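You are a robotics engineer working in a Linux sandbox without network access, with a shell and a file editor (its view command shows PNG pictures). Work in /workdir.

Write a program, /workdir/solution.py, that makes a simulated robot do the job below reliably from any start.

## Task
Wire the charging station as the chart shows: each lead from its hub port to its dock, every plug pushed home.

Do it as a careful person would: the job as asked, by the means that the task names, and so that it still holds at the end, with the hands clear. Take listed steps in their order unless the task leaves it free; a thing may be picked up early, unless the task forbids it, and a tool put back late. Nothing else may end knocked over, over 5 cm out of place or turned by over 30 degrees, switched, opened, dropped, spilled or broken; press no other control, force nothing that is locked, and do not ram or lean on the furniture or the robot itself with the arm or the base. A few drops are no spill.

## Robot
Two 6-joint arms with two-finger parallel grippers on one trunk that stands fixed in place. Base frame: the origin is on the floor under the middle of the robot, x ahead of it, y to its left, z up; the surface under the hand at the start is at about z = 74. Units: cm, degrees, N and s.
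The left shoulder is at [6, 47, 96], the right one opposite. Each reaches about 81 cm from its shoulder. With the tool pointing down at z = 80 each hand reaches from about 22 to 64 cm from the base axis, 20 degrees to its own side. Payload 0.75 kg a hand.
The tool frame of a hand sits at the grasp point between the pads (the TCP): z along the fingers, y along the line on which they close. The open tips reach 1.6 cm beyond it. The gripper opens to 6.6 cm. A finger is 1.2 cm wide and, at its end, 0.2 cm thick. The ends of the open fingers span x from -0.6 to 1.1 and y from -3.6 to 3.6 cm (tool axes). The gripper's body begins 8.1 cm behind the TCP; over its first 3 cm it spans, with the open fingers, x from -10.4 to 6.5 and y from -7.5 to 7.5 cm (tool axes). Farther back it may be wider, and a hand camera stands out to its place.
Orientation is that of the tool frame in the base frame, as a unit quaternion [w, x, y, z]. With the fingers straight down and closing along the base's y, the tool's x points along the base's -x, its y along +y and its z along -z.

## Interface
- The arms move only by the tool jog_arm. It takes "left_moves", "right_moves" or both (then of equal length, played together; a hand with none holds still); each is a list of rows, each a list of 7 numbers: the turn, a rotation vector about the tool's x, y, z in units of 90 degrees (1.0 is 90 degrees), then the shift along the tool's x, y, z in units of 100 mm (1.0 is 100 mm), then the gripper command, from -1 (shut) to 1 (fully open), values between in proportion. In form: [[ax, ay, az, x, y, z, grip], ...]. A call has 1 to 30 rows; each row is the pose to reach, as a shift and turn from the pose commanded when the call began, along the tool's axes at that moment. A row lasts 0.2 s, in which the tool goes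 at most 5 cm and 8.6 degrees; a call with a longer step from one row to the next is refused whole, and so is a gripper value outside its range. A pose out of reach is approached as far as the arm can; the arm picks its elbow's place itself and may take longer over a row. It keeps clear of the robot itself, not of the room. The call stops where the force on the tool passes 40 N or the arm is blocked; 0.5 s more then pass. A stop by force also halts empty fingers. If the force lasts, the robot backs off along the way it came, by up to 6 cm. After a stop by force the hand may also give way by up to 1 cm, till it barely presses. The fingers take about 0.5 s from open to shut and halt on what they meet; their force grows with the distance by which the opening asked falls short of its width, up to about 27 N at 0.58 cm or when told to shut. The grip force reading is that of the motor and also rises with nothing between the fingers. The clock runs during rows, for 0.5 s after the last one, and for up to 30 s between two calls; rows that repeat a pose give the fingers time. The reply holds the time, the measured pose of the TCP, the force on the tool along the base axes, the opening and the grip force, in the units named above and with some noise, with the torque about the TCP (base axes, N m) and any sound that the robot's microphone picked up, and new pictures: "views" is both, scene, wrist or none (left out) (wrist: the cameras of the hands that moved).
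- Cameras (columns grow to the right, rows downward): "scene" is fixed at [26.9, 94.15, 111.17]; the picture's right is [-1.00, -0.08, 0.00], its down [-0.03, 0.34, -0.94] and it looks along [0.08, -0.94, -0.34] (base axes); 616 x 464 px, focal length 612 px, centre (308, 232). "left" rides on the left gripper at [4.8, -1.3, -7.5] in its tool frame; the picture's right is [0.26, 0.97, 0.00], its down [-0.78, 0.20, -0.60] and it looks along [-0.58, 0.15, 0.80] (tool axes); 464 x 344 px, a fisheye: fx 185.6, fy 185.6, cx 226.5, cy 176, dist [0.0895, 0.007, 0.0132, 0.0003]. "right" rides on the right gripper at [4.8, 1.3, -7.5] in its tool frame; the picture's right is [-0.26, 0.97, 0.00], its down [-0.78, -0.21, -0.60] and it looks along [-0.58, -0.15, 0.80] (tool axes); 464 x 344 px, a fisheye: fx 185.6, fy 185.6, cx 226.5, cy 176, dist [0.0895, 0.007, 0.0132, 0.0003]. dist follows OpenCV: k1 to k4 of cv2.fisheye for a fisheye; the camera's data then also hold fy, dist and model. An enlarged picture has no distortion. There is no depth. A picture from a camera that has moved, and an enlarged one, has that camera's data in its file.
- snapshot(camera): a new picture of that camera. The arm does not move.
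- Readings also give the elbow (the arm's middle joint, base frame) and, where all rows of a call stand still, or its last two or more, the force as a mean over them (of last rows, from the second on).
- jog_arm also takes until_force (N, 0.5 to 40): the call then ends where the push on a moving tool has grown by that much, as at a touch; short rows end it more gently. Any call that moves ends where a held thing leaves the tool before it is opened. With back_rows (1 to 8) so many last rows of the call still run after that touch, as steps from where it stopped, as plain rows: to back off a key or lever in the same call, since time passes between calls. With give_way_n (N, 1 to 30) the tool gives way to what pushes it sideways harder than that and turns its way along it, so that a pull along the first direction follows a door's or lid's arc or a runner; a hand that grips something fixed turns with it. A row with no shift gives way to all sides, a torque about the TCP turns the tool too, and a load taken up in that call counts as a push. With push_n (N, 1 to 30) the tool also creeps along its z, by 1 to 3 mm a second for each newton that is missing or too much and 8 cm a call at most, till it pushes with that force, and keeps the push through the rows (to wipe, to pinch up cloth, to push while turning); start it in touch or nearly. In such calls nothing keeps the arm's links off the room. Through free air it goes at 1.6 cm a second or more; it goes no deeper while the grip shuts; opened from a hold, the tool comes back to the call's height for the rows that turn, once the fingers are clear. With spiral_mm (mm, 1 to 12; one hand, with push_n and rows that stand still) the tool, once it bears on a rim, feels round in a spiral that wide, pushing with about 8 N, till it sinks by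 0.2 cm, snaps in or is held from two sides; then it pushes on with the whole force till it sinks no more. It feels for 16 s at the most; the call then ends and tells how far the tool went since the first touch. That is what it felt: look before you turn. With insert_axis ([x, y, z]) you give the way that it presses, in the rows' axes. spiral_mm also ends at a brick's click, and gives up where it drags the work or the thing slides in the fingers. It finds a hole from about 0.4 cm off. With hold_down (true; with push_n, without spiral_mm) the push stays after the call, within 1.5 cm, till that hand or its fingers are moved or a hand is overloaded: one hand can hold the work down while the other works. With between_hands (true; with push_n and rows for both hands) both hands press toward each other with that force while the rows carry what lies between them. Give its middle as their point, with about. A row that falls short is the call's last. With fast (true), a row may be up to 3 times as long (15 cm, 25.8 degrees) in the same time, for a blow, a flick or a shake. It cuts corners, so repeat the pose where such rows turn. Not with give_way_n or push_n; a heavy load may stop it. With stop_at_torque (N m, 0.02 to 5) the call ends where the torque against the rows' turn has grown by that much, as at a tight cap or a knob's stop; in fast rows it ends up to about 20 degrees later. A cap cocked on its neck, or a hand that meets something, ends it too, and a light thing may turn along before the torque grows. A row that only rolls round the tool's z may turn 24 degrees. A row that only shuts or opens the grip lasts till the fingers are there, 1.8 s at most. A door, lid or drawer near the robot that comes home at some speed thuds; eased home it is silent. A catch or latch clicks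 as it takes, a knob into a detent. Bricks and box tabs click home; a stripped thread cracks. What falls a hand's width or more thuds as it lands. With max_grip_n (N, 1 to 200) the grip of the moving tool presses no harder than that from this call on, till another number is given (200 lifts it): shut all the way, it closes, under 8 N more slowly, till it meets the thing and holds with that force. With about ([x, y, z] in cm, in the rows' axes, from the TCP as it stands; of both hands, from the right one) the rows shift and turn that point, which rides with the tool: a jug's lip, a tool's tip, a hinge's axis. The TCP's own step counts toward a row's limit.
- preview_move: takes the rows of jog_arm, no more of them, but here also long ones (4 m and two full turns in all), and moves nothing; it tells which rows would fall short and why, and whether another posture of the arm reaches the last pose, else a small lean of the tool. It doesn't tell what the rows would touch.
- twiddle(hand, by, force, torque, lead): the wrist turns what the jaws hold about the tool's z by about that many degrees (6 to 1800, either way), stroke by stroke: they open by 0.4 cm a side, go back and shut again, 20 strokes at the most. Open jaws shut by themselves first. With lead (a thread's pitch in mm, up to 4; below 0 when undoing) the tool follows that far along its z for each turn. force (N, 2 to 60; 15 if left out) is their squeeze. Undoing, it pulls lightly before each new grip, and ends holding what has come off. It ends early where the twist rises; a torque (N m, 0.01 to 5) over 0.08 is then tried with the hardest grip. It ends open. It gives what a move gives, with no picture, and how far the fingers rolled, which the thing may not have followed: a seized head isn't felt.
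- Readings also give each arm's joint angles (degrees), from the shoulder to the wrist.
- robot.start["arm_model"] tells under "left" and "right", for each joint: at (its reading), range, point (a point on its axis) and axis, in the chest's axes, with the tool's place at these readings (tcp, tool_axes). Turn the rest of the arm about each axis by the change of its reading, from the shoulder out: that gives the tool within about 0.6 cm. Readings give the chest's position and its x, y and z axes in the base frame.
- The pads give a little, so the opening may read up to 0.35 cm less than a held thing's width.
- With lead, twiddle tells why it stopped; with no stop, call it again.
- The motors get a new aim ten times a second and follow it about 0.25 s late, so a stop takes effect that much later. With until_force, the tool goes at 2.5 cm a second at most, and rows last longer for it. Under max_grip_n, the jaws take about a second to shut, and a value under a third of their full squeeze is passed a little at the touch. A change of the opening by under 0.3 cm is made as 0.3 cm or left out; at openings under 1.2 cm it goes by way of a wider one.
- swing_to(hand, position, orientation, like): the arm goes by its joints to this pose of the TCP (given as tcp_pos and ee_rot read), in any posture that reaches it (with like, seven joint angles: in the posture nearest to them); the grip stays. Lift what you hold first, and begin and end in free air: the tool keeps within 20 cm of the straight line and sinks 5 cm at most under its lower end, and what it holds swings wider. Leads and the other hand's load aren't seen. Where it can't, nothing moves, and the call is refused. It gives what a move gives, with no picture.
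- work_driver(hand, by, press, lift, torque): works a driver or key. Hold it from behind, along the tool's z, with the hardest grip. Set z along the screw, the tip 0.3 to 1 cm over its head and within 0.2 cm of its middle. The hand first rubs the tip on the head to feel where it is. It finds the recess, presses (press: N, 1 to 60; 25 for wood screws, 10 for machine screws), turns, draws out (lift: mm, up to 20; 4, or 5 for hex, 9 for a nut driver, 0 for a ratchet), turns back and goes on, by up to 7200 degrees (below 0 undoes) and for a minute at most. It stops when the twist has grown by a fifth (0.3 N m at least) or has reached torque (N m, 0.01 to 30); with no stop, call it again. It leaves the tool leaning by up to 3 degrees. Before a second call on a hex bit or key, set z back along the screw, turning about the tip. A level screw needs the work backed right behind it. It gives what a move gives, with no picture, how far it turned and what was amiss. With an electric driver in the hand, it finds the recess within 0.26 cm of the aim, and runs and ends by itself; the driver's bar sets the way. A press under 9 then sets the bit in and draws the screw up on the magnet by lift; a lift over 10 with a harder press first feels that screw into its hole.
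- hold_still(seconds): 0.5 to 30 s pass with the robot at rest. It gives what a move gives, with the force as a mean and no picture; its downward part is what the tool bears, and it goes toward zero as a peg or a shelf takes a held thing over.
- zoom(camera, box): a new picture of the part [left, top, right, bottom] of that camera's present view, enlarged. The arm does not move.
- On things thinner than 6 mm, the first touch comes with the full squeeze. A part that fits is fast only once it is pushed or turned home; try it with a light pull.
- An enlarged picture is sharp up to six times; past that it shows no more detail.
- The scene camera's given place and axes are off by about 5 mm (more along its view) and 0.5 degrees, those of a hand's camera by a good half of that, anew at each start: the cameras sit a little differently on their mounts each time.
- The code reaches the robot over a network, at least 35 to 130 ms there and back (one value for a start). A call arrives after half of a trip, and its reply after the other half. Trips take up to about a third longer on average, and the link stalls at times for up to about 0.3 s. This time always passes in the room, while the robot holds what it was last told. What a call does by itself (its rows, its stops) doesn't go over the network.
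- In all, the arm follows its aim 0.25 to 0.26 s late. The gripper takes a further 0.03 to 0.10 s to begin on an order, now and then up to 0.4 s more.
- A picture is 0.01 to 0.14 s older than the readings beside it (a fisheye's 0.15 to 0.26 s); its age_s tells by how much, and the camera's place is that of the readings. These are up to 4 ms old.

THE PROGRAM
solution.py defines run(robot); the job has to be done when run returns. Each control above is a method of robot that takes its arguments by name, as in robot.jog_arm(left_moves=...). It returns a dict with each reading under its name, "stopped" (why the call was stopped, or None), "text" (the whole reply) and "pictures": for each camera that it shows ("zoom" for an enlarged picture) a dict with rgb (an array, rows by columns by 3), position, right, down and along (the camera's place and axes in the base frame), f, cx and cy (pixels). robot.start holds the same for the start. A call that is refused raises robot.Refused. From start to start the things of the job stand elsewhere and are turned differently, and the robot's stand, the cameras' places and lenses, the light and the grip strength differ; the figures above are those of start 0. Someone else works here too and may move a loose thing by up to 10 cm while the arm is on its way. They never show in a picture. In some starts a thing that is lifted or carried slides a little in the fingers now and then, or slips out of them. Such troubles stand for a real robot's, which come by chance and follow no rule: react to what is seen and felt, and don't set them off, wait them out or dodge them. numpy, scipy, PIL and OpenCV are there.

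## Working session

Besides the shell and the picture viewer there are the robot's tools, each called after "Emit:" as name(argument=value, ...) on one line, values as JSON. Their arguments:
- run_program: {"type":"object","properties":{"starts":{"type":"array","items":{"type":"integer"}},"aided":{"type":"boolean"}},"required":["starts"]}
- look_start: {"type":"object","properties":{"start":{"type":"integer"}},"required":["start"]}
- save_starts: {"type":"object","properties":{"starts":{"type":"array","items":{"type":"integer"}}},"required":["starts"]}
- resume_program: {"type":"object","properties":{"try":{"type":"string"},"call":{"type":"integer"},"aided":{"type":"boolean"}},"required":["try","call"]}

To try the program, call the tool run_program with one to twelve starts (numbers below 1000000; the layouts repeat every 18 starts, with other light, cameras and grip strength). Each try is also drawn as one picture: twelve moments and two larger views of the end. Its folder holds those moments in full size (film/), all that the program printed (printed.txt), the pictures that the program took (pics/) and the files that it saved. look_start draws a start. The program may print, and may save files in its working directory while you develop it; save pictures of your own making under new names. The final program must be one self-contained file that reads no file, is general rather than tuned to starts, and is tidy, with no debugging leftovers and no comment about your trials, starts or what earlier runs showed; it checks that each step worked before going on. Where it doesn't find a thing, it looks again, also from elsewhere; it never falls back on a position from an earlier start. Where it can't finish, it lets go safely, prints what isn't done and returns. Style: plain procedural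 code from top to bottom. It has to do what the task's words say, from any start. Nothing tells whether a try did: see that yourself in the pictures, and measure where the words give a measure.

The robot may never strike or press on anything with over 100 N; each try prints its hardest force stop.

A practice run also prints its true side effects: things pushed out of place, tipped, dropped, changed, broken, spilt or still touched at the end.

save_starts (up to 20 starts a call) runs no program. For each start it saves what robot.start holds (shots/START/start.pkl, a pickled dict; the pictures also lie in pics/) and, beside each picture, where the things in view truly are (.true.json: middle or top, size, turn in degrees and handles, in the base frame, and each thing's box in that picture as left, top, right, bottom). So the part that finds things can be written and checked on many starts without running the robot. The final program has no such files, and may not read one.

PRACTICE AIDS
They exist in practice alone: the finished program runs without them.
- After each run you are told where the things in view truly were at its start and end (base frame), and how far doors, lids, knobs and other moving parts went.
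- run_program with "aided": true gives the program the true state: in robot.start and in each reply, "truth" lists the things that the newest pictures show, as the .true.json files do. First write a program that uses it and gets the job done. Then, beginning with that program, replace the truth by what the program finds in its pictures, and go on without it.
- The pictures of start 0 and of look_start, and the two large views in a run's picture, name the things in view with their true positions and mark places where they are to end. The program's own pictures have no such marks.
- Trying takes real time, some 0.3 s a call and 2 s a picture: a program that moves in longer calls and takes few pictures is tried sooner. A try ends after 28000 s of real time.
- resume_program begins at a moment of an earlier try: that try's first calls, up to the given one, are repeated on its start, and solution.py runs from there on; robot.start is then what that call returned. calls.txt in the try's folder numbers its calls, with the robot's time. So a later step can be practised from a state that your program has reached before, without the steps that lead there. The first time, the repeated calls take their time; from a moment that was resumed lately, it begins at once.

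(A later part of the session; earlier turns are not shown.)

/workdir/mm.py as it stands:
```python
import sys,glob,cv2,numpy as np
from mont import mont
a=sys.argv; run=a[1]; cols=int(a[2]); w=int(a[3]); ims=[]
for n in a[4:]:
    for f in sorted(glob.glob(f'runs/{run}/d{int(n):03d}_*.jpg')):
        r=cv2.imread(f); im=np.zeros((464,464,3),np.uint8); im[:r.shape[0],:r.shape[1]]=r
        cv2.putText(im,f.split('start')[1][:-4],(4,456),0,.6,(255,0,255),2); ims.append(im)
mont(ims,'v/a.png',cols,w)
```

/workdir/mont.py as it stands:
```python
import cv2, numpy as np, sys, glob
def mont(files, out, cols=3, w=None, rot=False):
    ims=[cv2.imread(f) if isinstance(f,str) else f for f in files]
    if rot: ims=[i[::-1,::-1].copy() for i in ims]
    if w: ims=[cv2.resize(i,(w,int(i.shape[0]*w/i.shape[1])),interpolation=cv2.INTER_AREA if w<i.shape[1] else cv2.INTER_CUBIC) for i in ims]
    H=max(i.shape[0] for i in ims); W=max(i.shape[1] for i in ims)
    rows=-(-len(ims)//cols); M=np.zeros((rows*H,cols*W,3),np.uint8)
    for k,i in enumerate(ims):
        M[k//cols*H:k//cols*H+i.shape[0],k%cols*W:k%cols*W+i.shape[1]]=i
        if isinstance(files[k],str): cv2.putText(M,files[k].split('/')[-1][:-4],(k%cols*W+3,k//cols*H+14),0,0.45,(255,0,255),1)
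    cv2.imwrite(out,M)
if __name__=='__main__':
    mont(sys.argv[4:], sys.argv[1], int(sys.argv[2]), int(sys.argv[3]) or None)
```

Emit:
run_program(starts=[0,4,9])

```text
start 0: the program ran to its end; ended at 1303 s after 872 calls; force stops 0; side effects: none; picture: runs/023_start0/film.png
truly, at the start (base frame, cm): green lead middle [28.8, 21.4, 74.2]; green wide plug middle [36.9, 10.1, 74.5], turned -112.0 degrees; green slim plug middle [42.4, 24.0, 74.5], turned -112.0 degrees; red lead middle [26.5, 39.2, 74.2]; red wide plug middle [37.7, 31.0, 74.5], turned -94.0 degrees; red barrel plug middle [38.7, 46.0, 74.6], turned -94.0 degrees; yellow lead middle [27.6, -24.5, 74.2]; yellow wide plug middle [41.5, -25.1, 74.5], turned -125.0 degrees; yellow barrel plug middle [32.9, -37.4, 74.6], turned -125.0 degrees; orange lead middle [31.8, 7.6, 74.3]; orange wide plug middle [45.4, 10.8, 74.5], turned -110.0 degrees; orange slim plug middle [40.3, -3.3, 74.5], turned -110.0 degrees; wiring chart middle [73.1, -0.9, 87.3], turned -96.0 degrees
truly, at the end (base frame, cm): green lead middle [38.7, 0.4, 75.1]; green wide plug middle [48.0, 11.0, 76.4], turned 91.0 degrees; green slim plug middle [35.1, 5.0, 74.5], turned -141.0 degrees; red lead middle [39.5, -5.9, 76.1]; red wide plug middle [37.2, 6.1, 74.6], turned 60.0 degrees; red barrel plug middle [48.0, -14.4, 76.4], turned -92.0 degrees; yellow lead middle [28.9, 1.8, 74.7]; yellow wide plug middle [41.7, 6.3, 74.7], turned 124.0 degrees; yellow barrel plug middle [35.3, 0.5, 74.9], turned 55.0 degrees; orange lead middle [38.2, -15.1, 74.9]; orange wide plug middle [48.0, -1.0, 76.3], turned -90.0 degrees; orange slim plug middle [47.9, -29.4, 76.4], turned -93.0 degrees
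the red lead in hub port 2: the plug is no longer where it was seen
the red lead in hub port 2: the plug is no longer where it was seen
the red lead in hub port 2: the plug is no longer where it was seen
the red lead in hub port 2: the plug is no longer where it was seen
the red lead in hub port 2: the plug is no longer where it was seen
the red lead in hub port 2: the plug is no longer where it was seen
the red lead in hub port 2: the plug is not in the fingers
the red lead in hub port 2: the plug is not in the fingers
the yellow lead in its dock: the plug is not in the fingers
the yellow lead in its dock: the plug is not in the fingers
the yellow lead in its dock: the plug is not in the fingers
the yellow lead in its dock: the plug is not in the fingers
the yellow lead in its dock: the plug is not in the fingers
the yellow lead in its dock: the plug is not in the fingers
the yellow lead in its dock: the plug is not in the fingers
the yellow lead in its dock: the plug is not in the fingers
the yellow lead in its dock: the plug is not in the fingers
the yellow lead in hub port 3: the plug is not in the fingers
the yellow lead in hub port 3: the plug is not in the fingers
the yellow lead in hub port 3: the plug is not in the fingers
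the yellow lead in hub port 3: the plug is not in the fingers
the yellow lead in hub port 3: the plug is not in the fingers
the yellow lead in hub port 3: the plug is not in the fingers
the yellow lead in hub port 3: the plug is not in the fingers
the yellow lead in hub port 3: the plug is not in the fingers
the yellow lead in hub port 3: the plug is not in the fingers
the green lead in its dock: the plug is not in the fingers
the green lead in its dock: the plug is not in the fingers

start 4: the program ran to its end; ended at 82 s after 45 calls; force stops 1, the hardest at 44 N; side effects: none; picture: runs/023_start4/film.png
truly, at the start (base frame, cm): green lead middle [30.3, 14.3, 74.2]; green wide plug middle [44.2, 15.1, 74.5], turned -54.0 degrees; green slim plug middle [35.4, 27.2, 74.5], turned -54.0 degrees; red lead middle [31.9, 47.2, 74.2]; red wide plug middle [40.6, 36.4, 74.5], turned -108.0 degrees; red barrel plug middle [45.3, 50.6, 74.6], turned -108.0 degrees; yellow lead middle [30.8, -34.0, 74.2]; yellow wide plug middle [37.0, -21.6, 74.5], turned -59.0 degrees; yellow barrel plug middle [44.7, -34.4, 74.6], turned -59.0 degrees; orange lead middle [27.2, -5.6, 74.2]; orange wide plug middle [37.9, 3.2, 74.5], turned -83.0 degrees; orange slim plug middle [39.6, -11.7, 74.5], turned -83.0 degrees; wiring chart middle [73.8, 7.9, 87.3], turned -86.0 degrees
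truly, at the end (base frame, cm): green lead middle [30.3, 14.3, 74.2]; green wide plug middle [44.2, 15.1, 74.5], turned -54.0 degrees; green slim plug middle [35.4, 27.2, 74.5], turned -54.0 degrees; red lead middle [31.9, 47.2, 74.2]; red wide plug middle [40.6, 36.4, 74.5], turned -108.0 degrees; red barrel plug middle [45.3, 50.6, 74.6], turned -108.0 degrees; yellow lead middle [30.8, -34.0, 74.2]; yellow wide plug middle [37.0, -21.6, 74.5], turned -59.0 degrees; yellow barrel plug middle [44.7, -34.4, 74.6], turned -59.0 degrees; orange lead middle [27.2, -5.6, 74.2]; orange wide plug middle [37.9, 3.2, 74.5], turned -83.0 degrees; orange slim plug middle [39.6, -11.7, 74.5], turned -83.0 degrees
Survey: stopped in row 4 (right hand): the force on the tool passed its limit at 44 N (the readings are from after the stop); the commanded pose is now the measured one
Survey: stopped in row 4 (right hand): the arm was blocked; the commanded pose is now the measured one
Survey: stopped in row 4 (right hand): the arm was blocked; the commanded pose is now the measured one
Not done: no lead is connected, as the station could not be made out.

start 9: the program ran to its end; ended at 928 s after 738 calls; force stops 1, the hardest at 43 N; side effects: none; picture: runs/023_start9/film.png
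truly, at the start (base frame, cm): green lead middle [25.7, 20.9, 74.2]; green wide plug middle [33.2, 9.1, 74.5], turned -115.0 degrees; green slim plug middle [39.4, 22.7, 74.5], turned -115.0 degrees; red lead middle [31.8, 38.6, 74.2]; red wide plug middle [40.7, 27.9, 74.5], turned -108.0 degrees; red barrel plug middle [45.2, 42.2, 74.6], turned -108.0 degrees; yellow lead middle [31.7, -31.5, 74.2]; yellow wide plug middle [37.2, -18.8, 74.5], turned -56.0 degrees; yellow barrel plug middle [45.6, -31.2, 74.6], turned -56.0 degrees; orange lead middle [30.1, -11.9, 74.2]; orange wide plug middle [37.4, 0.0, 74.5], turned -64.0 degrees; orange slim plug middle [43.8, -13.6, 74.5], turned -64.0 degrees; wiring chart middle [72.1, -3.1, 87.3], turned -90.0 degrees
truly, at the end (base frame, cm): green lead middle [38.1, 25.1, 74.9]; green wide plug middle [48.0, 11.1, 76.3], turned -91.0 degrees; green slim plug middle [47.9, 39.4, 76.4], turned -88.0 degrees; red lead middle [37.6, -1.0, 75.5]; red wide plug middle [48.0, 7.0, 76.4], turned 89.0 degrees; red barrel plug middle [48.0, -14.4, 76.4], turned 88.0 degrees; yellow lead middle [34.6, 11.1, 75.0]; yellow wide plug middle [24.1, 12.0, 74.5], turned 0.0 degrees; yellow barrel plug middle [47.9, 24.5, 76.5], turned -91.0 degrees; orange lead middle [38.2, -15.2, 75.1]; orange wide plug middle [48.0, -1.0, 76.4], turned -90.0 degrees; orange slim plug middle [47.9, -29.5, 76.4], turned -92.0 degrees; wiring chart middle [72.1, -3.1, 87.3], turned -90.0 degrees
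the yellow lead in hub port 3: the plug is not in the fingers
the yellow lead in hub port 3: the plug is not in the fingers
the yellow lead in hub port 3: the plug is no longer where it was seen
the yellow lead in hub port 3: the plug is no longer where it was seen
the yellow lead in hub port 3: the plug is no longer where it was seen
the yellow lead in hub port 3: the plug is no longer where it was seen
the yellow lead in hub port 3: the plug is not in the fingers
the yellow lead in hub port 3: stopped in row 6 (left hand): the force on the tool passed its limit at 43 N (the readings are from after the stop); the commanded pose is now the measured one
the yellow lead in hub port 3: the plug is not in the fingers
the yellow lead in hub port 3: the plug is not in the fingers
Not done: the yellow lead in hub port 3
```

```bash
cd /workdir; grep -v '^      ' runs/023_start9/notes.txt | cut -c1-230 | head -330
```

```text
mount left [-0.34  0.06  0.17] 1.0
mount right [-0.62 -0.01  0.79] 1.0
study left wide [49.11  5.15 75.96] [-2.6  1.8  2.8] 0.98 10.7
study right wide [49.94  4.07 76.35] [-2.7 -0.1  0.8] 1.0 15.9
study left barrel [49.06 24.49 76.21] [-3.4  1.1  3.5] 0.86 9.2
study left slim [49.67 39.46 76.44] [-0.5 -1.6 -0.1] 0.85 9.5
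study right barrel [ 49.73 -15.36  76.19] [-2.4  0.2  1.4] 0.98 4.2
study right slim [ 49.4  -29.7   76.24] [0.6 0.7 0.1] 0.84 11.7
leans left [[-0.9, -1.8, 3.8], [-2.0, -1.2, 4.4], [-2.6, 0.4, 4.3]]
leans right [[-1.3, 0.1, 2.5], [-1.4, -0.2, 2.4], [-0.8, -0.8, 2.3]]
chart [('red', 1, -15), ('orange', 3, -30), ('yellow', 2, 25), ('green', 0, 40)] [0.91 0.9  0.93 0.89]
row heading 0.3
spots green [([32.0, 7.0], -30, [0.78, 0.62]), ([39.0, 21.0], -30, [0.67, 0.75])]
spots red [([40.0, 26.0], -18, [0.78, 0.55]), ([45.0, 41.0], -18, [0.69, 0.76])]
spots yellow [([37.0, -19.0], 36, [0.77, 0.54]), ([45.0, -31.0], 30, [0.7, 0.72])]
spots orange [([37.0, 0.0], 30, [0.76, 0.59]), ([43.0, -14.0], 24, [0.73, 0.75])]
JOB the orange lead in its dock 0 t=63.7 real=84 cpu=18
   fits 0.93 [('barrel', 10.9, 0.99), ('wide', 3.5, 0.32)] (array([ 46.64, -30.44,  74.42]), array([ 1.,  1., 34.]))
   [pic 18 plug]
aside yellow barrel right 5 [ 46.6 -30.4  74.4] 34 -> [ 43.7 -37.3  74.5]
   fits 0.91 [('barrel', 10.5, 1.0), ('wide', 3.3, 0.31)] (array([ 46.72, -30.5 ,  74.51]), array([ 2.,  2., 34.]))
   [pic 19 near]
   grip (1.7, 0.8, 0.8) -0.03
   down [-0.38 -0.08  0.08] [-5.4 -1.5  8. ]
   held [-1.82  0.05  1.27] [-0.4  5.7  0.1] 5.4 0.79 1.04 33.1 1
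   put [ 43.7 -37.3  74.5] [-0.2   0.01  0.08] [-5.1 -0.1  8. ]
spots green [([32.0, 7.0], -30, [0.8, 0.66]), ([39.0, 21.0], -30, [0.69, 0.77])]
spots red [([40.0, 26.0], -18, [0.81, 0.56]), ([46.0, 40.0], -18, [0.69, 0.77])]
spots yellow [([37.0, -19.0], 36, [0.79, 0.55]), ([42.0, -37.0], 6, [0.73, 0.74])]
spots orange [([37.0, 0.0], 30, [0.76, 0.59]), ([44.0, -13.0], 24, [0.74, 0.74])]
JOB the orange lead in its dock 1 t=88.9 real=124 cpu=22
   fits 0.95 [('wide', 12.1, 0.98), ('barrel', 4.0, 0.33)] (array([ 38.38, -18.24,  74.23]), array([ 1.,  1., 34.]))
   [pic 23 plug]
aside yellow wide right 5 [ 38.4 -18.2  74.2] 34 -> [ 37.7 -44.8  74.5]
   fits 0.96 [('wide', 11.5, 1.0), ('barrel', 4.6, 0.46)] (array([ 38.43, -18.28,  74.38]), array([ 1.,  2., 34.]))
   [pic 24 near]
   grip (2.3, 0.25, 0.8) 0.04
   down [-0.04 -0.05  0.12] [-1.9 -2.   5.2]
   held [-2.16  0.04  1.45] [0.2 4.9 0.1] 7.3 0.98 1.58 32.8 1
   put [ 37.7 -44.8  74.5] [-0.    0.12  0.13] [-3.7 -0.8 12.1]
spots green [([32.0, 7.0], -30, [0.78, 0.64]), ([39.0, 21.0], -30, [0.7, 0.75])]
spots red [([40.0, 26.0], -18, [0.77, 0.54]), ([45.0, 41.0], -18, [0.69, 0.76])]
spots yellow [([36.0, -44.0], -12, [0.68, 0.55]), ([41.0, -38.0], 48, [0.71, 0.73])]
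spots orange [([37.0, 0.0], 24, [0.77, 0.6]), ([44.0, -14.0], 24, [0.74, 0.75])]
JOB the orange lead in its dock 2 t=114.5 real=175 cpu=26
   fits 0.94 [('slim', 12.1, 1.0), ('wide', 5.2, 0.42)] (array([ 45.3 , -13.28,  74.19]), array([-1., -0., 26.]))
   [pic 28 plug]
route right 20 slim [ 45.3 -13.3  74.2] 26 -> None
   fits 0.96 [('slim', 10.3, 1.0), ('wide', 6.1, 0.55)] (array([ 45.37, -13.33,  74.29]), array([ 0.,  1., 26.]))
   [pic 29 near]
   grip (1.7, 0.8, 0.8) -0.03
   down [0.18 0.11 0.09] [-1.  -1.6  0.9]
   held [-1.25  0.03  1.92] [ 0.1 21.   0.1] 6.0 0.8 1.18 33.0 1
   held [-1.3   0.01  1.95] [ 0.3 20.6  0.2] 6.5 0.7 1.18 33.1 1
   [pic 31 port]
   port [ 0.06 -0.14  0.13] [-0.2 -0.3  0.3] 0.85 13.9 [-0.06  0.    0.04]
   held [-1.27  0.01  1.97] [ 0.3 20.6  0.2] 6.6 0.69 1.18 32.6 1
   [pic 32 port]
   port [-0.05  0.03 -0.  ] [0. 0. 0.] 0.88 13.3 [ 0.05  0.   -0.03]
   >> 141.9 ['heard: snap']
   RESULT orange slim right snap 0.65
spots green [([32.0, 7.0], -30, [0.77, 0.62]), ([39.0, 21.0], -30, [0.69, 0.76])]
spots red [([40.0, 26.0], -18, [0.77, 0.55]), ([45.0, 41.0], -18, [0.7, 0.75])]
spots yellow [([36.0, -44.0], -12, [0.67, 0.53]), ([41.0, -38.0], 48, [0.7, 0.73])]
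spots orange [([37.0, -0.0], 48, [0.76, 0.59])]
JOB the orange lead in hub port 4 0 t=148.3 real=235 cpu=30
   fits 0.93 [('wide', 13.7, 0.99), ('slim', 7.1, 0.57)] (array([38.59,  0.42, 74.17]), array([ 0.,  1., 50.]))
   [pic 35 plug]
route right 25 wide [38.6  0.4 74.2] 50 -> None
   fits 0.91 [('wide', 11.3, 1.0), ('slim', 6.5, 0.72)] (array([38.67,  0.37, 74.21]), array([ 0.,  1., 50.]))
   [pic 36 near]
   grip (1.7, 0.8, 0.8) -0.03
   down [-0.05 -0.12  0.12] [-4.3 -6.2  6.9]
   held [-1.52  0.08  2.22] [ 0.1 22.4 -0. ] 6.9 0.99 1.58 33.1 1
   held [-1.58  0.03  2.08] [ 0.1 17.4  0. ] 7.4 1.0 1.58 33.1 1
   [pic 38 port]
   port [-0.09  0.03 -0.06] [ 0.3 -0.6  0.4] 0.76 19.6 [ 0.09  0.01 -0.04]
   held [-1.53 -0.    2.08] [ 0.1 17.7  0.1] 7.5 1.0 1.58 33.6 1
   [pic 39 port]
   port [-0.1   0.01  0.04] [ 0.1 -0.  -0.1] 0.76 18.3 [ 0.1  -0.01 -0.04]
   >> 179.8 ['heard: snap']
   RESULT orange wide right snap 0.82
spots green [([32.0, 7.0], -30, [0.77, 0.62]), ([39.0, 21.0], -30, [0.7, 0.76])]
spots red [([40.0, 26.0], -18, [0.77, 0.55]), ([45.0, 41.0], -18, [0.68, 0.75])]
spots yellow [([36.0, -44.0], -12, [0.67, 0.53]), ([41.0, -38.0], 48, [0.71, 0.73])]
JOB the green lead in its dock 0 t=187.9 real=306 cpu=33
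   fits 0.93 [('barrel', 11.4, 1.0), ('wide', 4.0, 0.34)] (array([46.96, 41.7 , 74.43]), array([  1.,  -1., -17.]))
   [pic 42 plug]
aside red barrel left 5 [47.  41.7 74.4] -17 -> [43.7 47.7 74.5]
   fits 0.95 [('barrel', 10.6, 1.0), ('wide', 3.3, 0.31)] (array([46.79, 41.92, 74.6 ]), array([ -1.,  -1., -17.]))
   [pic 43 near]
   grip (1.7, 0.8, 0.8) -0.03
   down [-0.17  0.03 -0.01] [-2.   0.2  2.7]
   held [-1.47  0.02  1.19] [0.1 3.8 0.1] 6.1 0.65 1.04 32.9 1
   put [43.7 47.7 74.5] [-0.11 -0.08  0.06] [-3.  -0.1  9.9]
spots green [([32.0, 7.0], -30, [0.78, 0.62]), ([39.0, 21.0], -30, [0.69, 0.77])]
spots red [([40.0, 26.0], -18, [0.79, 0.57]), ([42.0, 46.0], 0, [0.68, 0.73])]
spots yellow [([36.0, -44.0], -12, [0.66, 0.53]), ([41.0, -38.0], 48, [0.7, 0.72])]
JOB the green lead in its dock 1 t=212.6 real=346 cpu=36
   fits 0.96 [('wide', 11.6, 0.95), ('barrel', 3.8, 0.31)] (array([42.21, 27.47, 74.28]), array([  2.,  -1., -18.]))
   [pic 47 plug]
aside red wide left 5 [42.2 27.5 74.3] -18 -> [37.7 55.2 74.5]
   fits 0.9 [('wide', 11.5, 1.0), ('barrel', 4.2, 0.39)] (array([42.22, 27.64, 74.49]), array([ -0.,  -1., -17.]))
   [pic 48 near]
   grip (1.7, 0.8, 0.8) -0.03
   down [-0.12 -0.12  0.07] [-0.1  1.5  8. ]
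   held [-1.4   0.05  1.36] [ 1.   3.9 -0. ] 8.1 0.89 1.58 32.8 1
   put [37.7 55.2 74.5] [ 0.06 -0.14  0.17] [-2.3  0.3 10. ]
spots green [([32.0, 7.0], -30, [0.77, 0.58]), ([39.0, 21.0], -30, [0.69, 0.76])]
spots red [([37.0, 53.0], 6, [0.71, 0.59]), ([41.0, 47.0], -54, [0.65, 0.72])]
spots yellow [([36.0, -44.0], -6, [0.66, 0.53]), ([41.0, -38.0], 48, [0.7, 0.72])]
JOB the green lead in its dock 2 t=237.6 real=395 cpu=39
   fits 0.96 [('slim', 11.5, 1.0), ('wide', 4.5, 0.39)] (array([41.08, 22.08, 74.33]), array([  2.,  -2., -25.]))
   [pic 52 plug]
route left 10 slim [41.1 22.1 74.3] -25 -> None
   fits 0.93 [('slim', 10.6, 1.0), ('wide', 4.2, 0.39)] (array([41.07, 22.3 , 74.48]), array([  1.,  -2., -24.]))
   [pic 53 near]
   grip (1.7, 0.8, 0.8) -0.03
   down [-0.08  0.14  0.06] [-6.5  5.7  9.2]
   held [-1.52 -0.02  1.5 ] [-0.2  4.4  0.1] 7.0 0.91 1.18 32.8 1
   held [-1.48  0.    1.48] [-0.3  1.2  0.1] 7.0 0.93 1.18 32.5 1
   [pic 55 port]
   port [ 0.21  0.22 -0.02] [ 0.2  0.4 -0.1] 0.87 16.8 [-0.21 -0.05  0.19]
   held [-1.51 -0.03  1.43] [-0.2 -1.2  0.1] 6.2 0.84 1.18 33.2 1
   [pic 56 port]
   port [ 0.02 -0.13 -0.02] [-0.1  0.8  0.2] 0.86 16.6 [-0.02 -0.01  0.02]
   RESULT green slim left miss 0.06
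   held [-1.49  0.01  1.45] [-0.4 -1.   0.1] 6.6 0.87 1.18 32.9 1
   [pic 57 port]
   port [ 0.05 -0.06 -0.06] [ 0.1 -1.4 -0.2] 0.85 16.0 [-0.05 -0.01  0.06]
   RESULT green slim left miss -0.18
   held [-1.46  0.01  1.35] [-0.3 -3.   0.1] 6.5 0.86 1.18 33.4 1
   [pic 58 port]
   port [-0.09  0.01  0.09] [-0.  -0.5 -0. ] 0.87 15.8 [ 0.09 -0.01 -0.09]
   RESULT green slim left miss -0.13
   held [-1.47 -0.01  1.36] [-0.3 -4.   0.1] 6.5 0.86 1.18 32.8 1
   [pic 59 port]
   port [-0.01 -0.04  0.01] [-0.1 -0.1 -0. ] 0.87 16.2 [ 0.02  0.   -0.01]
   >> 299.4 ['heard: snap']
   RESULT green slim left snap 0.43
spots green [([32.0, 8.0], -66, [0.78, 0.62])]
spots red [([37.0, 53.0], 6, [0.7, 0.58]), ([41.0, 47.0], -60, [0.66, 0.71])]
spots yellow [([36.0, -44.0], -6, [0.66, 0.53]), ([41.0, -38.0], 48, [0.71, 0.72])]
JOB the green lead in hub port 1 0 t=305.8 real=519 cpu=44
   fits 0.9 [('wide', 12.7, 0.95), ('slim', 5.9, 0.47)] (array([34.43,  7.93, 74.42]), array([  2.,  -4., -62.]))
   [pic 62 plug]
route left 15 wide [34.4  7.9 74.4] -62 -> None
   fits 0.89 [('wide', 11.8, 1.0), ('slim', 6.9, 0.71)] (array([34.5 ,  8.17, 74.62]), array([ -1.,  -4., -62.]))
   [pic 63 near]
   grip (1.7, 0.8, 0.8) -0.03
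   down [-0.06  0.18  0.11] [-3.5  5.1  6.8]
   held [-1.46  0.05  1.73] [-0.2 12.9  0.1] 8.4 0.91 1.58 33.0 1
   held [-1.43 -0.01  1.71] [-0.6 12.8 -0.1] 7.9 0.99 1.58 33.1 1
   [pic 65 port]
   port [ 0.08 -0.2   0.24] [-0.6  0.1  0.4] 0.74 22.8 [-0.08 -0.    0.06]
   held [-1.42 -0.01  1.74] [-0.5 12.6 -0.1] 7.8 0.98 1.58 32.7 1
   [pic 66 port]
   port [ 0.02 -0.01 -0.02] [-0.1 -0.1 -0. ] 0.69 20.2 [-0.02  0.01  0.02]
   >> 335.6 ['heard: snap']
   RESULT green wide left snap 0.76
spots red [([37.0, 53.0], 6, [0.7, 0.58]), ([41.0, 47.0], -54, [0.64, 0.71])]
spots yellow [([36.0, -44.0], -6, [0.66, 0.52]), ([41.0, -38.0], 48, [0.71, 0.71])]
JOB the red lead in its dock 0 t=342.8 real=575 cpu=47
   fits 0.84 [('barrel', 13.8, 1.0), ('wide', 3.9, 0.29)] (array([42.83, 47.34, 74.76]), array([  3.,  -4., -54.]))
   [pic 69 plug]
route left 25 barrel [42.8 47.3 74.8] -54 -> [37.69029357  5.18387123 74.5       ]
   fits 0.9 [('barrel', 10.5, 1.0), ('wide', 4.1, 0.39)] (array([42.49, 47.62, 74.82]), array([  2.,  -4., -54.]))
   [pic 70 near]
   grip (1.7, 0.8, 0.8) -0.03
   down [-0.07 -0.11  0.06] [-3.5  1.5  4.6]
   held [-1.16 -0.    1.92] [-0.2 21.6  0.2] 6.6 1.0 1.06 32.8 1
   put [37.7  5.2 74.5] [0.23 0.1  0.14] [-0.7  1.   0.2]
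spots red [([37.0, 40.0], 54, [0.78, 0.59]), ([37.0, 1.0], -60, [0.73, 0.74])]
spots yellow [([36.0, -44.0], -12, [0.66, 0.53]), ([41.0, -38.0], 48, [0.71, 0.71])]
JOB the red lead in its dock 1 t=370.5 real=629 cpu=50
   fits 0.88 [('barrel', 11.8, 1.0), ('wide', 3.5, 0.3)] (array([39.54,  1.69, 74.39]), array([ -1.,  -1., -57.]))
   [pic 74 plug]
   fits 0.89 [('barrel', 12.7, 0.98), ('wide', 3.9, 0.31)] (array([39.75,  2.31, 74.81]), array([  1.,  -4., -56.]))
   [pic 75 plug]
route left 25 barrel [39.7  2.3 74.8] -56 -> [37.69029357  2.68387123 74.5       ]
   fits 0.88 [('barrel', 10.7, 1.0), ('wide', 4.0, 0.37)] (array([39.76,  2.52, 74.95]), array([ -1.,  -5., -56.]))
   [pic 76 near]
   grip (1.7, 0.8, 0.8) -0.03
   down [ 0.09 -0.03  0.07] [-1.7  0.8  1.6]
   held [-1.17  0.05  1.93] [-0.1 21.3  0. ] 5.5 0.68 1.04 33.2 1
   put [37.7  2.7 74.5] [ 0.12  0.16 -0.03] [0.4 1.3 1.4]
spots red [([36.0, 35.0], 48, [0.76, 0.51]), ([36.0, 2.0], -36, [0.72, 0.76])]
spots yellow [([36.0, -44.0], -6, [0.68, 0.54]), ([41.0, -38.0], 54, [0.7, 0.72])]
JOB the red lead in its dock 2 t=404.0 real=677 cpu=53
   fits 0.97 [('barrel', 10.5, 0.99), ('wide', 3.8, 0.36)] (array([38.  ,  0.57, 74.31]), array([ -1.,   0., -36.]))
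   [pic 80 plug]
route right 15 barrel [38.   0.6 74.3] -36 -> None
   fits 0.92 [('barrel', 10.5, 1.0), ('wide', 3.4, 0.33)] (array([38.  ,  0.65, 74.51]), array([  0.,  -1., -35.]))
   [pic 81 near]
   grip (1.7, 0.8, 0.8) -0.03
   down [0.1  0.1  0.21] [-2.1 -3.8  1.9]
   held [-1.29 -0.02  1.89] [-0.1 14.2 -0.1] 7.0 0.99 1.04 33.2 1
   held [-1.29  0.    1.9 ] [-0.3 13.9 -0. ] 7.0 1.0 1.04 33.1 1
   [pic 83 port]
   port [-0.16  0.05  0.09] [ 0.3 -0.4 -0.2] 0.93 5.1 [ 0.16 -0.02 -0.09]
   held [-1.26  0.02  1.9 ] [-0.2 13.6 -0.1] 7.0 0.99 1.04 33.0 1
   [pic 84 port]
   port [-0.07  0.01  0.05] [ 0.1 -0.  -0.1] 0.91 6.5 [ 0.07 -0.01 -0.05]
   >> 436.3 ['heard: snap']
   RESULT red barrel right snap 1.07
spots red [([31.0, 14.0], 66, [0.76, 0.53])]
spots yellow [([36.0, -44.0], -6, [0.67, 0.54]), ([41.0, -38.0], 48, [0.7, 0.72])]
JOB the red lead in hub port 2 0 t=442.9 real=741 cpu=56
   fits 0.9 [('wide', 12.2, 1.0), ('barrel', 4.0, 0.35)] (array([31.32, 17.16, 73.81]), array([ 3.,  2., 68.]))
   [pic 87 plug]
route left 30 wide [31.3 17.2 73.8] 68 -> None
   fits 0.94 [('wide', 10.6, 1.0), ('barrel', 5.7, 0.83)] (array([31.78, 17.03, 74.03]), array([ 3.,  4., 68.]))
   [pic 88 near]
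   grip (1.7, 0.8, 0.8) -0.03
   down [ 0.01 -0.01  0.36] [-3.2  4.3  9.2]
   held [-1.21  0.03  2.38] [ 0.9 31.8  1. ] 5.7 0.88 1.6 33.0 1
   held [-1.34  0.    2.57] [ 1.  30.5  0.9] 6.1 0.94 1.6 32.7 1
   [pic 90 port]
   port [ 0.24  0.33 -0.02] [ 0.1 -0.1  0. ] 0.76 12.6 [-0.24 -0.03  0.09]
   held [-1.35  0.01  2.53] [ 0.8 30.7  0.8] 6.2 0.96 1.6 32.9 1
   [pic 91 port]
   port [-0.03 -0.05  0.03] [-0.1 -0.2  0. ] 0.76 12.3 [ 0.03  0.02 -0.03]
   >> 474.3 ['heard: snap']
   RESULT red wide left snap 0.82
spots yellow [([36.0, -44.0], -12, [0.67, 0.53]), ([41.0, -38.0], 48, [0.7, 0.72])]
JOB the yellow lead in its dock 0 t=481.6 real=799 cpu=58
   fits 0.91 [('barrel', 10.8, 0.99), ('wide', 3.8, 0.34)] (array([ 41.68, -36.8 ,  74.41]), array([ 1.,  1., 52.]))
   fits 0.57 [('barrel', 1.9, 0.17), ('wide', 10.1, 0.8)] (array([ 37.3 , -44.25,  74.8 ]), array([ 1., -2., -8.]))
   [pic 94 plug]
route right 35 barrel [ 41.7 -36.8  74.4] 52 -> [40.69029357  2.68387123 74.5       ]
   fits 0.93 [('barrel', 8.7, 1.0), ('wide', 3.6, 0.38)] (array([ 42.26, -36.41,  74.87]), array([ 2.,  0., 52.]))
   [pic 95 near]
   grip (1.7, 0.8, 0.8) -0.03
   down [-0.03 -0.15  0.03] [-4.4 -2.5  9. ]
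   held [-1.33  0.06  2.36] [ 0.5 33.4  0.3] 4.0 0.86 1.06 33.4 1
   put [40.7  2.7 74.5] [0.08 0.13 0.06] [-0.9 -2.7  1.2]
spots yellow [([30.0, -2.0], 24, [0.69, 0.52]), ([38.0, 5.0], 30, [0.73, 0.7])]
JOB the yellow lead in its dock 1 t=511.3 real=861 cpu=62
   fits 0.92 [('barrel', 11.9, 0.98), ('wide', 3.6, 0.3)] (array([39.4 ,  6.23, 73.93]), array([ 3.,  2., 26.]))
   [pic 99 plug]
route left 25 barrel [39.4  6.2 73.9] 27 -> None
   fits 0.94 [('barrel', 9.5, 1.0), ('wide', 4.5, 0.45)] (array([39.71,  6.11, 74.12]), array([ 2.,  3., 27.]))
   [pic 100 near]
   grip (1.7, 0.8, 0.8) -0.03
   down [ 0.12 -0.02  0.28] [-2.9  5.   5.3]
   held [-1.29 -0.04  2.18] [ 0.  28.1 -0.1] 4.5 0.77 1.04 33.4 1
   held [-1.4  -0.01  2.13] [ 0.4 24.3  0.1] 5.8 0.99 1.04 32.9 1
   [pic 102 port]
   port [0.18 0.52 0.04] [ 0.6 -0.  -0.3] 0.93 15.5 [-0.19 -0.02  0.09]
   held [-1.39  0.    2.12] [ 0.3 23.7  0. ] 5.9 0.98 1.04 32.8 1
   [pic 103 port]
   port [ 0.01 -0.16  0.01] [-0.1 -0.1  0.1] 0.92 16.6 [-0.01 -0.01  0.02]
   >> 542.5 ['heard: snap']
   RESULT yellow barrel left snap 0.91
JOB the yellow lead in hub port 3 0 t=548.7 real=927 cpu=64
spots yellow [([23.0, 11.0], 90, [0.82, 0.58])]
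   fits 0.96 [('wide', 11.3, 0.99), ('barrel', 3.8, 0.33)] (array([23.02, 13.55, 74.17]), array([ 2., -0., 89.]))
   [pic 110 plug]
route left 5 wide [23.  13.5 74.2] 89 -> None
   fits 0.98 [('wide', 11.5, 1.0), ('barrel', 3.9, 0.35)] (array([23.27, 13.54, 74.2 ]), array([ 3.,  3., 90.]))
   [pic 111 near]
   grip (1.7, 0.8, 0.8) -0.03
   down [-0.34  1.08  1.28] [-0.7  2.5  4.4]
SETBACK the plug is not in the fingers
JOB the yellow lead in hub port 3 1 t=587.4 real=970 cpu=67
spots yellow [([23.0, 11.0], 90, [0.8, 0.57])]
   fits 0.97 [('wide', 12.0, 0.97), ('barrel', 3.9, 0.32)] (array([22.84, 13.5 , 74.15]), array([ 2.,  1., 89.]))
   [pic 118 plug]
route left 5 wide [22.8 13.5 74.1] 89 -> None
   fits 0.98 [('wide', 13.2, 1.0), ('barrel', 4.2, 0.32)] (array([23.15, 13.48, 74.29]), array([ 3.,  3., 90.]))
   [pic 119 near]
   grip (1.7, 0.8, 0.8) -0.03
   down [-0.42  1.25  3.17] [-0.2 -0.4  1.5]
SETBACK the plug is not in the fingers
JOB the yellow lead in hub port 3 2 t=631.3 real=1012 cpu=70
spots yellow [([24.0, 12.0], 90, [0.79, 0.57])]
   fits 0.61 [('wide', 11.9, 1.0), ('barrel', 9.1, 0.77)] (array([23.78, 14.54, 74.29]), array([-1.,  1., 86.]))
   [pic 127 plug]
route left 10 wide [23.8 14.5 74.3] 86 -> None
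   [pic 128 near]
SETBACK the plug is no longer where it was seen
JOB the yellow lead in hub port 3 3 t=652.3 real=1033 cpu=72
spots yellow [([24.0, 12.0], 90, [0.8, 0.57])]
   fits 0.62 [('wide', 11.5, 0.95), ('barrel', 8.8, 0.72)] (array([23.87, 14.53, 74.32]), array([ 0.,  0., 86.]))
   [pic 136 plug]
route left 10 wide [23.9 14.5 74.3] 86 -> None
   [pic 137 near]
SETBACK the plug is no longer where it was seen
JOB the yellow lead in hub port 3 4 t=671.2 real=1056 cpu=73
spots yellow [([24.0, 12.0], 90, [0.81, 0.58])]
   fits 0.57 [('wide', 13.4, 0.98), ('barrel', 9.1, 0.67)] (array([23.83, 14.48, 74.34]), array([-1.,  1., 86.]))
   [pic 145 plug]
route left 10 wide [23.8 14.5 74.3] 86 -> None
   [pic 146 near]
SETBACK the plug is no longer where it was seen
JOB the yellow lead in hub port 3 5 t=689.5 real=1077 cpu=75
spots yellow [([24.0, 12.0], 90, [0.8, 0.57])]
   fits 0.57 [('wide', 14.0, 1.0), ('barrel', 9.1, 0.65)] (array([23.87, 14.48, 74.29]), array([-0.,  1., 86.]))
   [pic 154 plug]
route left 10 wide [23.9 14.5 74.3] 86 -> None
   [pic 155 near]
SETBACK the plug is no longer where it was seen
JOB the yellow lead in hub port 3 6 t=707.2 real=1097 cpu=77
spots yellow [([24.0, 12.0], 90, [0.8, 0.58])]
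   fits 0.57 [('wide', 19.8, 0.97), ('barrel', 6.4, 0.32)] (array([23.99, 14.54, 74.23]), array([ 0., -1., 86.]))
   [pic 163 plug]
route left 10 wide [24.  14.5 74.2] 86 -> None
   fits 0.64 [('wide', 9.1, 1.0), ('barrel', 8.7, 0.95)] (array([23.98, 14.48, 74.37]), array([-0.,  1., 86.]))
   [pic 164 near]
   grip (1.7, 0.8, 0.8) -0.03
   down [6.26 4.5  5.73] [ 1.8 -2.3 -0.3]
SETBACK the plug is not in the fingers
JOB the yellow lead in hub port 3 7 t=759.4 real=1141 cpu=79
   >> 761.8 ['stopped in row 6 (left hand): the force on the tool passed its limit at 43 N (the readings are from after the stop); the commanded pose is n']
SETBACK stopped in row 6 (left hand): the force on the tool passed its limit at 43 N (the readings are from after the stop); the commanded pose is now the measured one
JOB the yellow lead in hub port 3 8 t=767.0 real=1148 cpu=79
spots yellow [([23.0, 11.0], 90, [0.81, 0.57])]
   fits 0.96 [('wide', 10.8, 0.97), ('barrel', 3.6, 0.32)] (array([23.01, 13.57, 74.13]), array([ 1.,  0., 89.]))
   [pic 173 plug]
route left 5 wide [23.  13.6 74.1] 89 -> None
   fits 0.97 [('wide', 11.3, 1.0), ('barrel', 3.7, 0.33)] (array([23.24, 13.58, 74.2 ]), array([ 3.,  3., 90.]))
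   [pic 174 near]
   grip (1.7, 0.8, 0.8) -0.03
   down [0.02 0.09 1.23] [-0.9  2.9  5.7]
SETBACK the plug is not in the fingers
JOB the yellow lead in hub port 3 9 t=805.5 real=1184 cpu=81
spots yellow [([23.0, 11.0], 90, [0.81, 0.57])]
   fits 0.96 [('wide', 11.8, 0.97), ('barrel', 3.8, 0.32)] (array([22.99, 13.53, 74.17]), array([ 1., -0., 89.]))
   [pic 181 plug]
route left 5 wide [23.  13.5 74.2] 89 -> None
```

View /workdir/runs/023_start9/film.png

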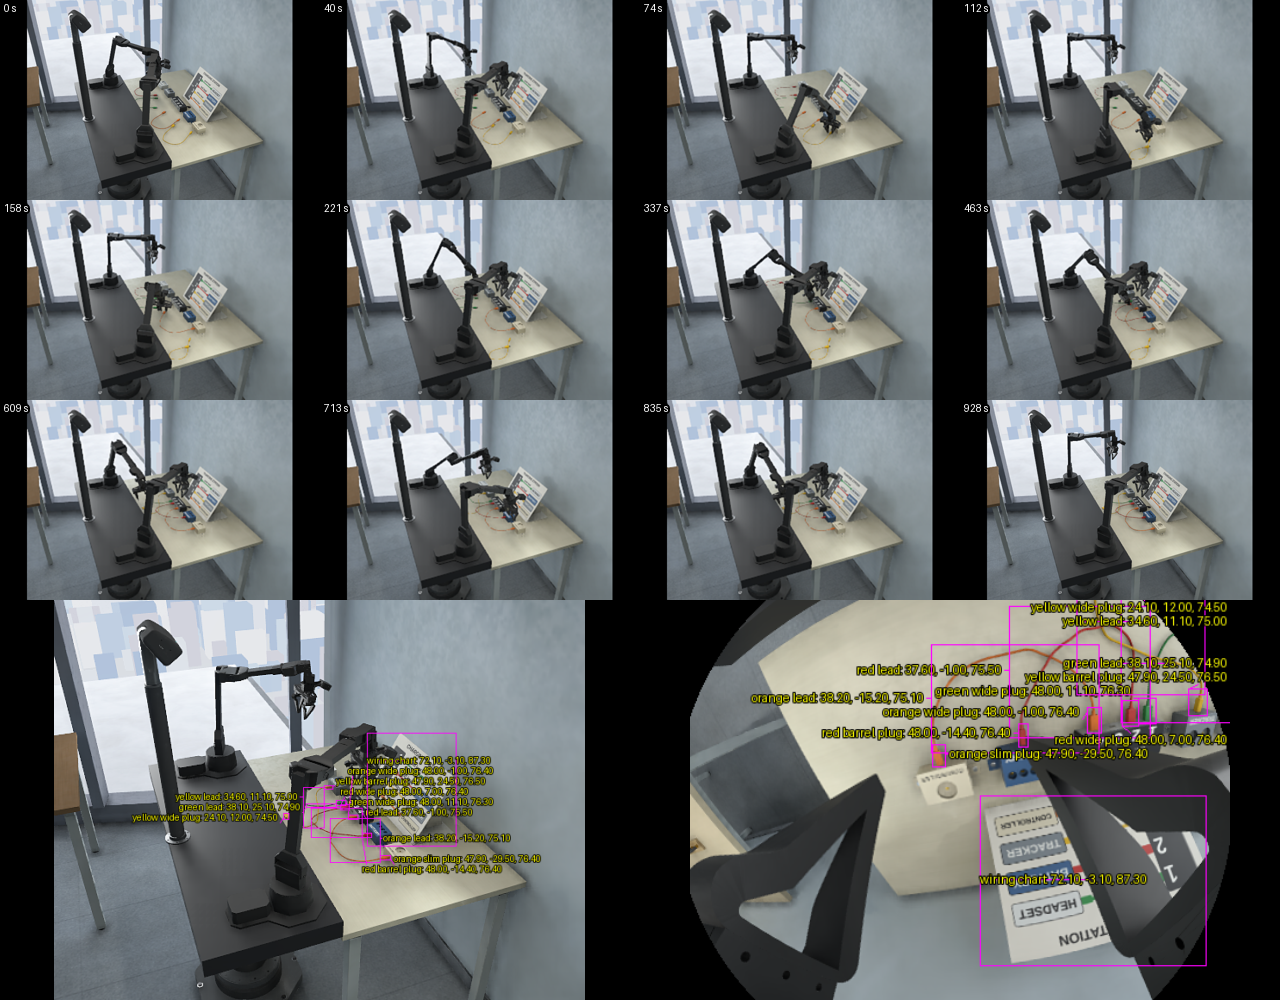

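```bash
cd /workdir && python3 mm.py 023_start9 4 400 97 98 104 105 110 111 127 128; tail -40 runs/023_start9/notes.txt | cut -c1-200; ls runs/023_start9; grep -n "" runs/023_start9/calls.txt | sed -n 440,480p | cut -c1-200
```

```text
   [pic 194 inspect]
   inspect green wide [-0.14  0.25 -0.2 ] 0.87 [ 0.05  0.04 -0.12] out 0.13
   [pic 194 inspect]
   fits 0.94 [('barrel', 11.9, 1.0), ('wide', 3.5, 0.3)] (array([49.29, 24.71, 76.33]), array([-1.,  1., -1.]))
   [pic 195 inspect]
   inspect yellow barrel [-0.14 -0.6  -0.03] 0.71 [-0.06  0.01  0.02] out 0.15
   [pic 195 inspect]
   fits 0.93 [('slim', 10.7, 1.0), ('wide', 4.0, 0.37)] (array([49.46, 39.62, 76.18]), array([ 1., -0.,  2.]))
   [pic 196 inspect]
   inspect green slim [-0.16  0.06 -0.05] 0.73 [ 0.11 -0.02 -0.06] out 0.02
   [pic 196 inspect]
   fits 0.93 [('slim', 11.9, 1.0), ('wide', 4.5, 0.37)] (array([ 49.56, -29.79,  76.26]), array([-0.,  0., -2.]))
   [pic 197 inspect]
   inspect orange slim [-0.01  0.17 -0.09] 0.81 [ 0.04 -0.01 -0.03] out 0.07
   [pic 197 inspect]
   fits 0.84 [('barrel', 12.5, 1.0), ('wide', 4.1, 0.33)] (array([ 49.8 , -14.96,  76.29]), array([-0.,  0., -3.]))
   [pic 198 inspect]
   inspect red barrel [ 0.33 -0.08 -0.09] 0.94 [-0.07 -0.    0.06] out 0.11
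   [pic 198 inspect]
   fits 0.96 [('wide', 13.4, 1.0), ('slim', 7.7, 0.72)] (array([49.83, -1.5 , 76.2 ]), array([0., 1., 0.]))
   [pic 199 inspect]
   inspect orange wide [0.01 0.01 0.11] 0.88 [ 0.11 -0.02 -0.09] out 0.07
   [pic 199 inspect]
   fits 0.94 [('wide', 17.2, 1.0), ('barrel', 4.5, 0.27)] (array([49.44,  7.45, 76.07]), array([ 0., -1., -1.]))
   [pic 200 inspect]
   inspect red wide [-0.27 -0.33  0.07] 0.89 [ 0.05  0.   -0.07] out 0.09
   [pic 200 inspect]
   fits 0.95 [('wide', 16.0, 1.0), ('slim', 7.8, 0.56)] (array([49.45, 11.56, 76.  ]), array([ 1., -3., -1.]))
   [pic 201 inspect]
   inspect green wide [-0.15  0.26 -0.19] 0.82 [ 0.05  0.03 -0.12] out 0.13
   [pic 201 inspect]
   fits 0.94 [('barrel', 11.8, 1.0), ('wide', 3.9, 0.32)] (array([49.26, 24.75, 76.33]), array([ 0.,  4., -1.]))
   [pic 202 inspect]
   inspect yellow barrel [-0.15 -0.57 -0.03] 0.71 [-0.08  0.02  0.02] out 0.17
   [pic 202 inspect]
   fits 0.93 [('slim', 10.6, 1.0), ('wide', 4.1, 0.38)] (array([49.48, 39.61, 76.13]), array([0., 0., 2.]))
   [pic 203 inspect]
   inspect green slim [-0.14  0.05 -0.09] 0.73 [ 0.11 -0.02 -0.08] out 0.03
   [pic 203 inspect]
END ['the yellow lead in hub port 3'] t=927.5 real=1296 cpu=97
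calls.txt
d002_hub.jpg
d003_study.jpg
d004_study.jpg
d005_walk.jpg
d006_study.jpg
d007_walk.jpg
d008_study.jpg
d009_walk.jpg
d010_walk.jpg
d011_study.jpg
d012_walk.jpg
d013_study.jpg
d014_chart.jpg
d015_chart.jpg
d016_leads.jpg
d017_leads.jpg
d018_plug.jpg
d019_near.jpg
d020_held.jpg
d021_leads.jpg
d022_leads.jpg
d023_plug.jpg
d024_near.jpg
d025_held.jpg
d026_leads.jpg
d027_leads.jpg
d028_plug.jpg
d029_near.jpg
d030_held.jpg
d031_port.jpg
d032_port.jpg
d033_leads.jpg
d034_leads.jpg
d035_plug.jpg
d036_near.jpg
d037_held.jpg
d038_port.jpg
d039_port.jpg
d040_leads.jpg
d041_leads.jpg
d042_plug.jpg
d043_near.jpg
d044_held.jpg
d045_leads.jpg
d046_leads.jpg
d047_plug.jpg
d048_near.jpg
d049_held.jpg
d050_leads.jpg
d051_leads.jpg
d052_plug.jpg
d053_near.jpg
d054_held.jpg
d055_port.jpg
d056_port.jpg
d057_port.jpg
d058_port.jpg
d059_port.jpg
d060_leads.jpg
d061_leads.jpg
d062_plug.jpg
d063_near.jpg
d064_held.jpg
d065_port.jpg
d066_port.jpg
d067_leads.jpg
d068_leads.jpg
d069_plug.jpg
d070_near.jpg
d071_held.jpg
d072_leads.jpg
d073_leads.jpg
d074_plug.jpg
d075_plug.jpg
d076_near.jpg
d077_held.jpg
d078_leads.jpg
d079_leads.jpg
d080_plug.jpg
d081_near.jpg
d082_held.jpg
d083_port.jpg
d084_port.jpg
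d085_leads.jpg
d086_leads.jpg
d087_plug.jpg
d088_near.jpg
d089_held.jpg
d090_port.jpg
d091_port.jpg
d092_leads.jpg
d093_leads.jpg
d094_plug.jpg
d095_near.jpg
d096_held.jpg
d097_leads.jpg
d098_leads.jpg
d099_plug.jpg
d100_near.jpg
d101_held.jpg
d102_port.jpg
d103_port.jpg
d104_leads.jpg
d105_leads.jpg
d106_leads.jpg
d107_leads.jpg
d108_leads.jpg
d109_leads.jpg
d110_plug.jpg
d111_near.jpg
d112_leads.jpg
d113_leads.jpg
d114_leads.jpg
d115_leads.jpg
d116_leads.jpg
d117_leads.jpg
d118_plug.jpg
d119_near.jpg
d120_leads.jpg
d121_leads.jpg
d122_leads.jpg
d123_leads.jpg
d124_leads.jpg
d125_leads.jpg
d126_leads.jpg
d127_plug.jpg
d128_near.jpg
d129_leads.jpg
d130_leads.jpg
d131_leads.jpg
d132_leads.jpg
d133_leads.jpg
d134_leads.jpg
d135_leads.jpg
d136_plug.jpg
d137_near.jpg
d138_leads.jpg
d139_leads.jpg
d140_leads.jpg
d141_leads.jpg
d142_leads.jpg
d143_leads.jpg
d144_leads.jpg
d145_plug.jpg
d146_near.jpg
d147_leads.jpg
d148_leads.jpg
d149_leads.jpg
d150_leads.jpg
d151_leads.jpg
d152_leads.jpg
d153_leads.jpg
d154_plug.jpg
d155_near.jpg
d156_leads.jpg
d157_leads.jpg
d158_leads.jpg
d159_leads.jpg
d160_leads.jpg
d161_leads.jpg
d162_leads.jpg
d163_plug.jpg
d164_near.jpg
d165_leads.jpg
d166_leads.jpg
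d167_leads.jpg
d168_leads.jpg
d169_leads.jpg
d170_leads.jpg
d171_leads.jpg
d172_leads.jpg
d173_plug.jpg
d174_near.jpg
d175_leads.jpg
d176_leads.jpg
d177_leads.jpg
d178_leads.jpg
d179_leads.jpg
d180_leads.jpg
d181_plug.jpg
d182_near.jpg
d183_inspect.jpg
d184_inspect.jpg
d185_inspect.jpg
d186_inspect.jpg
d187_inspect.jpg
d188_inspect.jpg
d189_inspect.jpg
d190_inspect.jpg
d191_inspect.jpg
d192_inspect.jpg
d193_inspect.jpg
d194_inspect.jpg
d195_inspect.jpg
d196_inspect.jpg
d197_inspect.jpg
d198_inspect.jpg
d199_inspect.jpg
d200_inspect.jpg
d201_inspect.jpg
d202_inspect.jpg
d203_inspect.jpg
film
film.png
log.pkl
notes.txt
pics
printed.txt
solution.py
440:440 533.8 s jog_arm
441:441 534.5 s jog_arm
442:442 535.3 s jog_arm
443:443 536.1 s jog_arm
444:444 536.9 s jog_arm
445:445 537.7 s jog_arm
446:446 538.5 s jog_arm
447:447 539.3 s jog_arm
448:448 540.1 s jog_arm
449:449 540.9 s jog_arm
450:450 541.7 s jog_arm
451:451 542.5 s jog_arm
452:452 543.5 s jog_arm
453:453 544.7 s jog_arm
454:454 546.3 s jog_arm
455:455 548.7 s jog_arm
456:456 548.8 s snapshot
457:457 548.9 s snapshot
458:458 552.2 s jog_arm
459:459 552.3 s snapshot
460:460 556.2 s jog_arm
461:461 556.3 s snapshot
462:462 558.9 s jog_arm
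463:463 561.1 s jog_arm
464:464 561.2 s snapshot
465:465 563.5 s jog_arm
466:466 565.5 s jog_arm
467:467 565.5 s snapshot
468:468 569.8 s jog_arm
469:469 569.8 s zoom
470:470 571.2 s jog_arm
471:471 571.3 s zoom
472:472 574.0 s jog_arm
473:473 575.0 s jog_arm
474:474 576.2 s jog_arm
475:475 577.2 s jog_arm
476:476 578.6 s jog_arm
477:477 579.6 s jog_arm
478:478 580.6 s jog_arm
479:479 582.0 s jog_arm
480:480 583.6 s jog_arm
```

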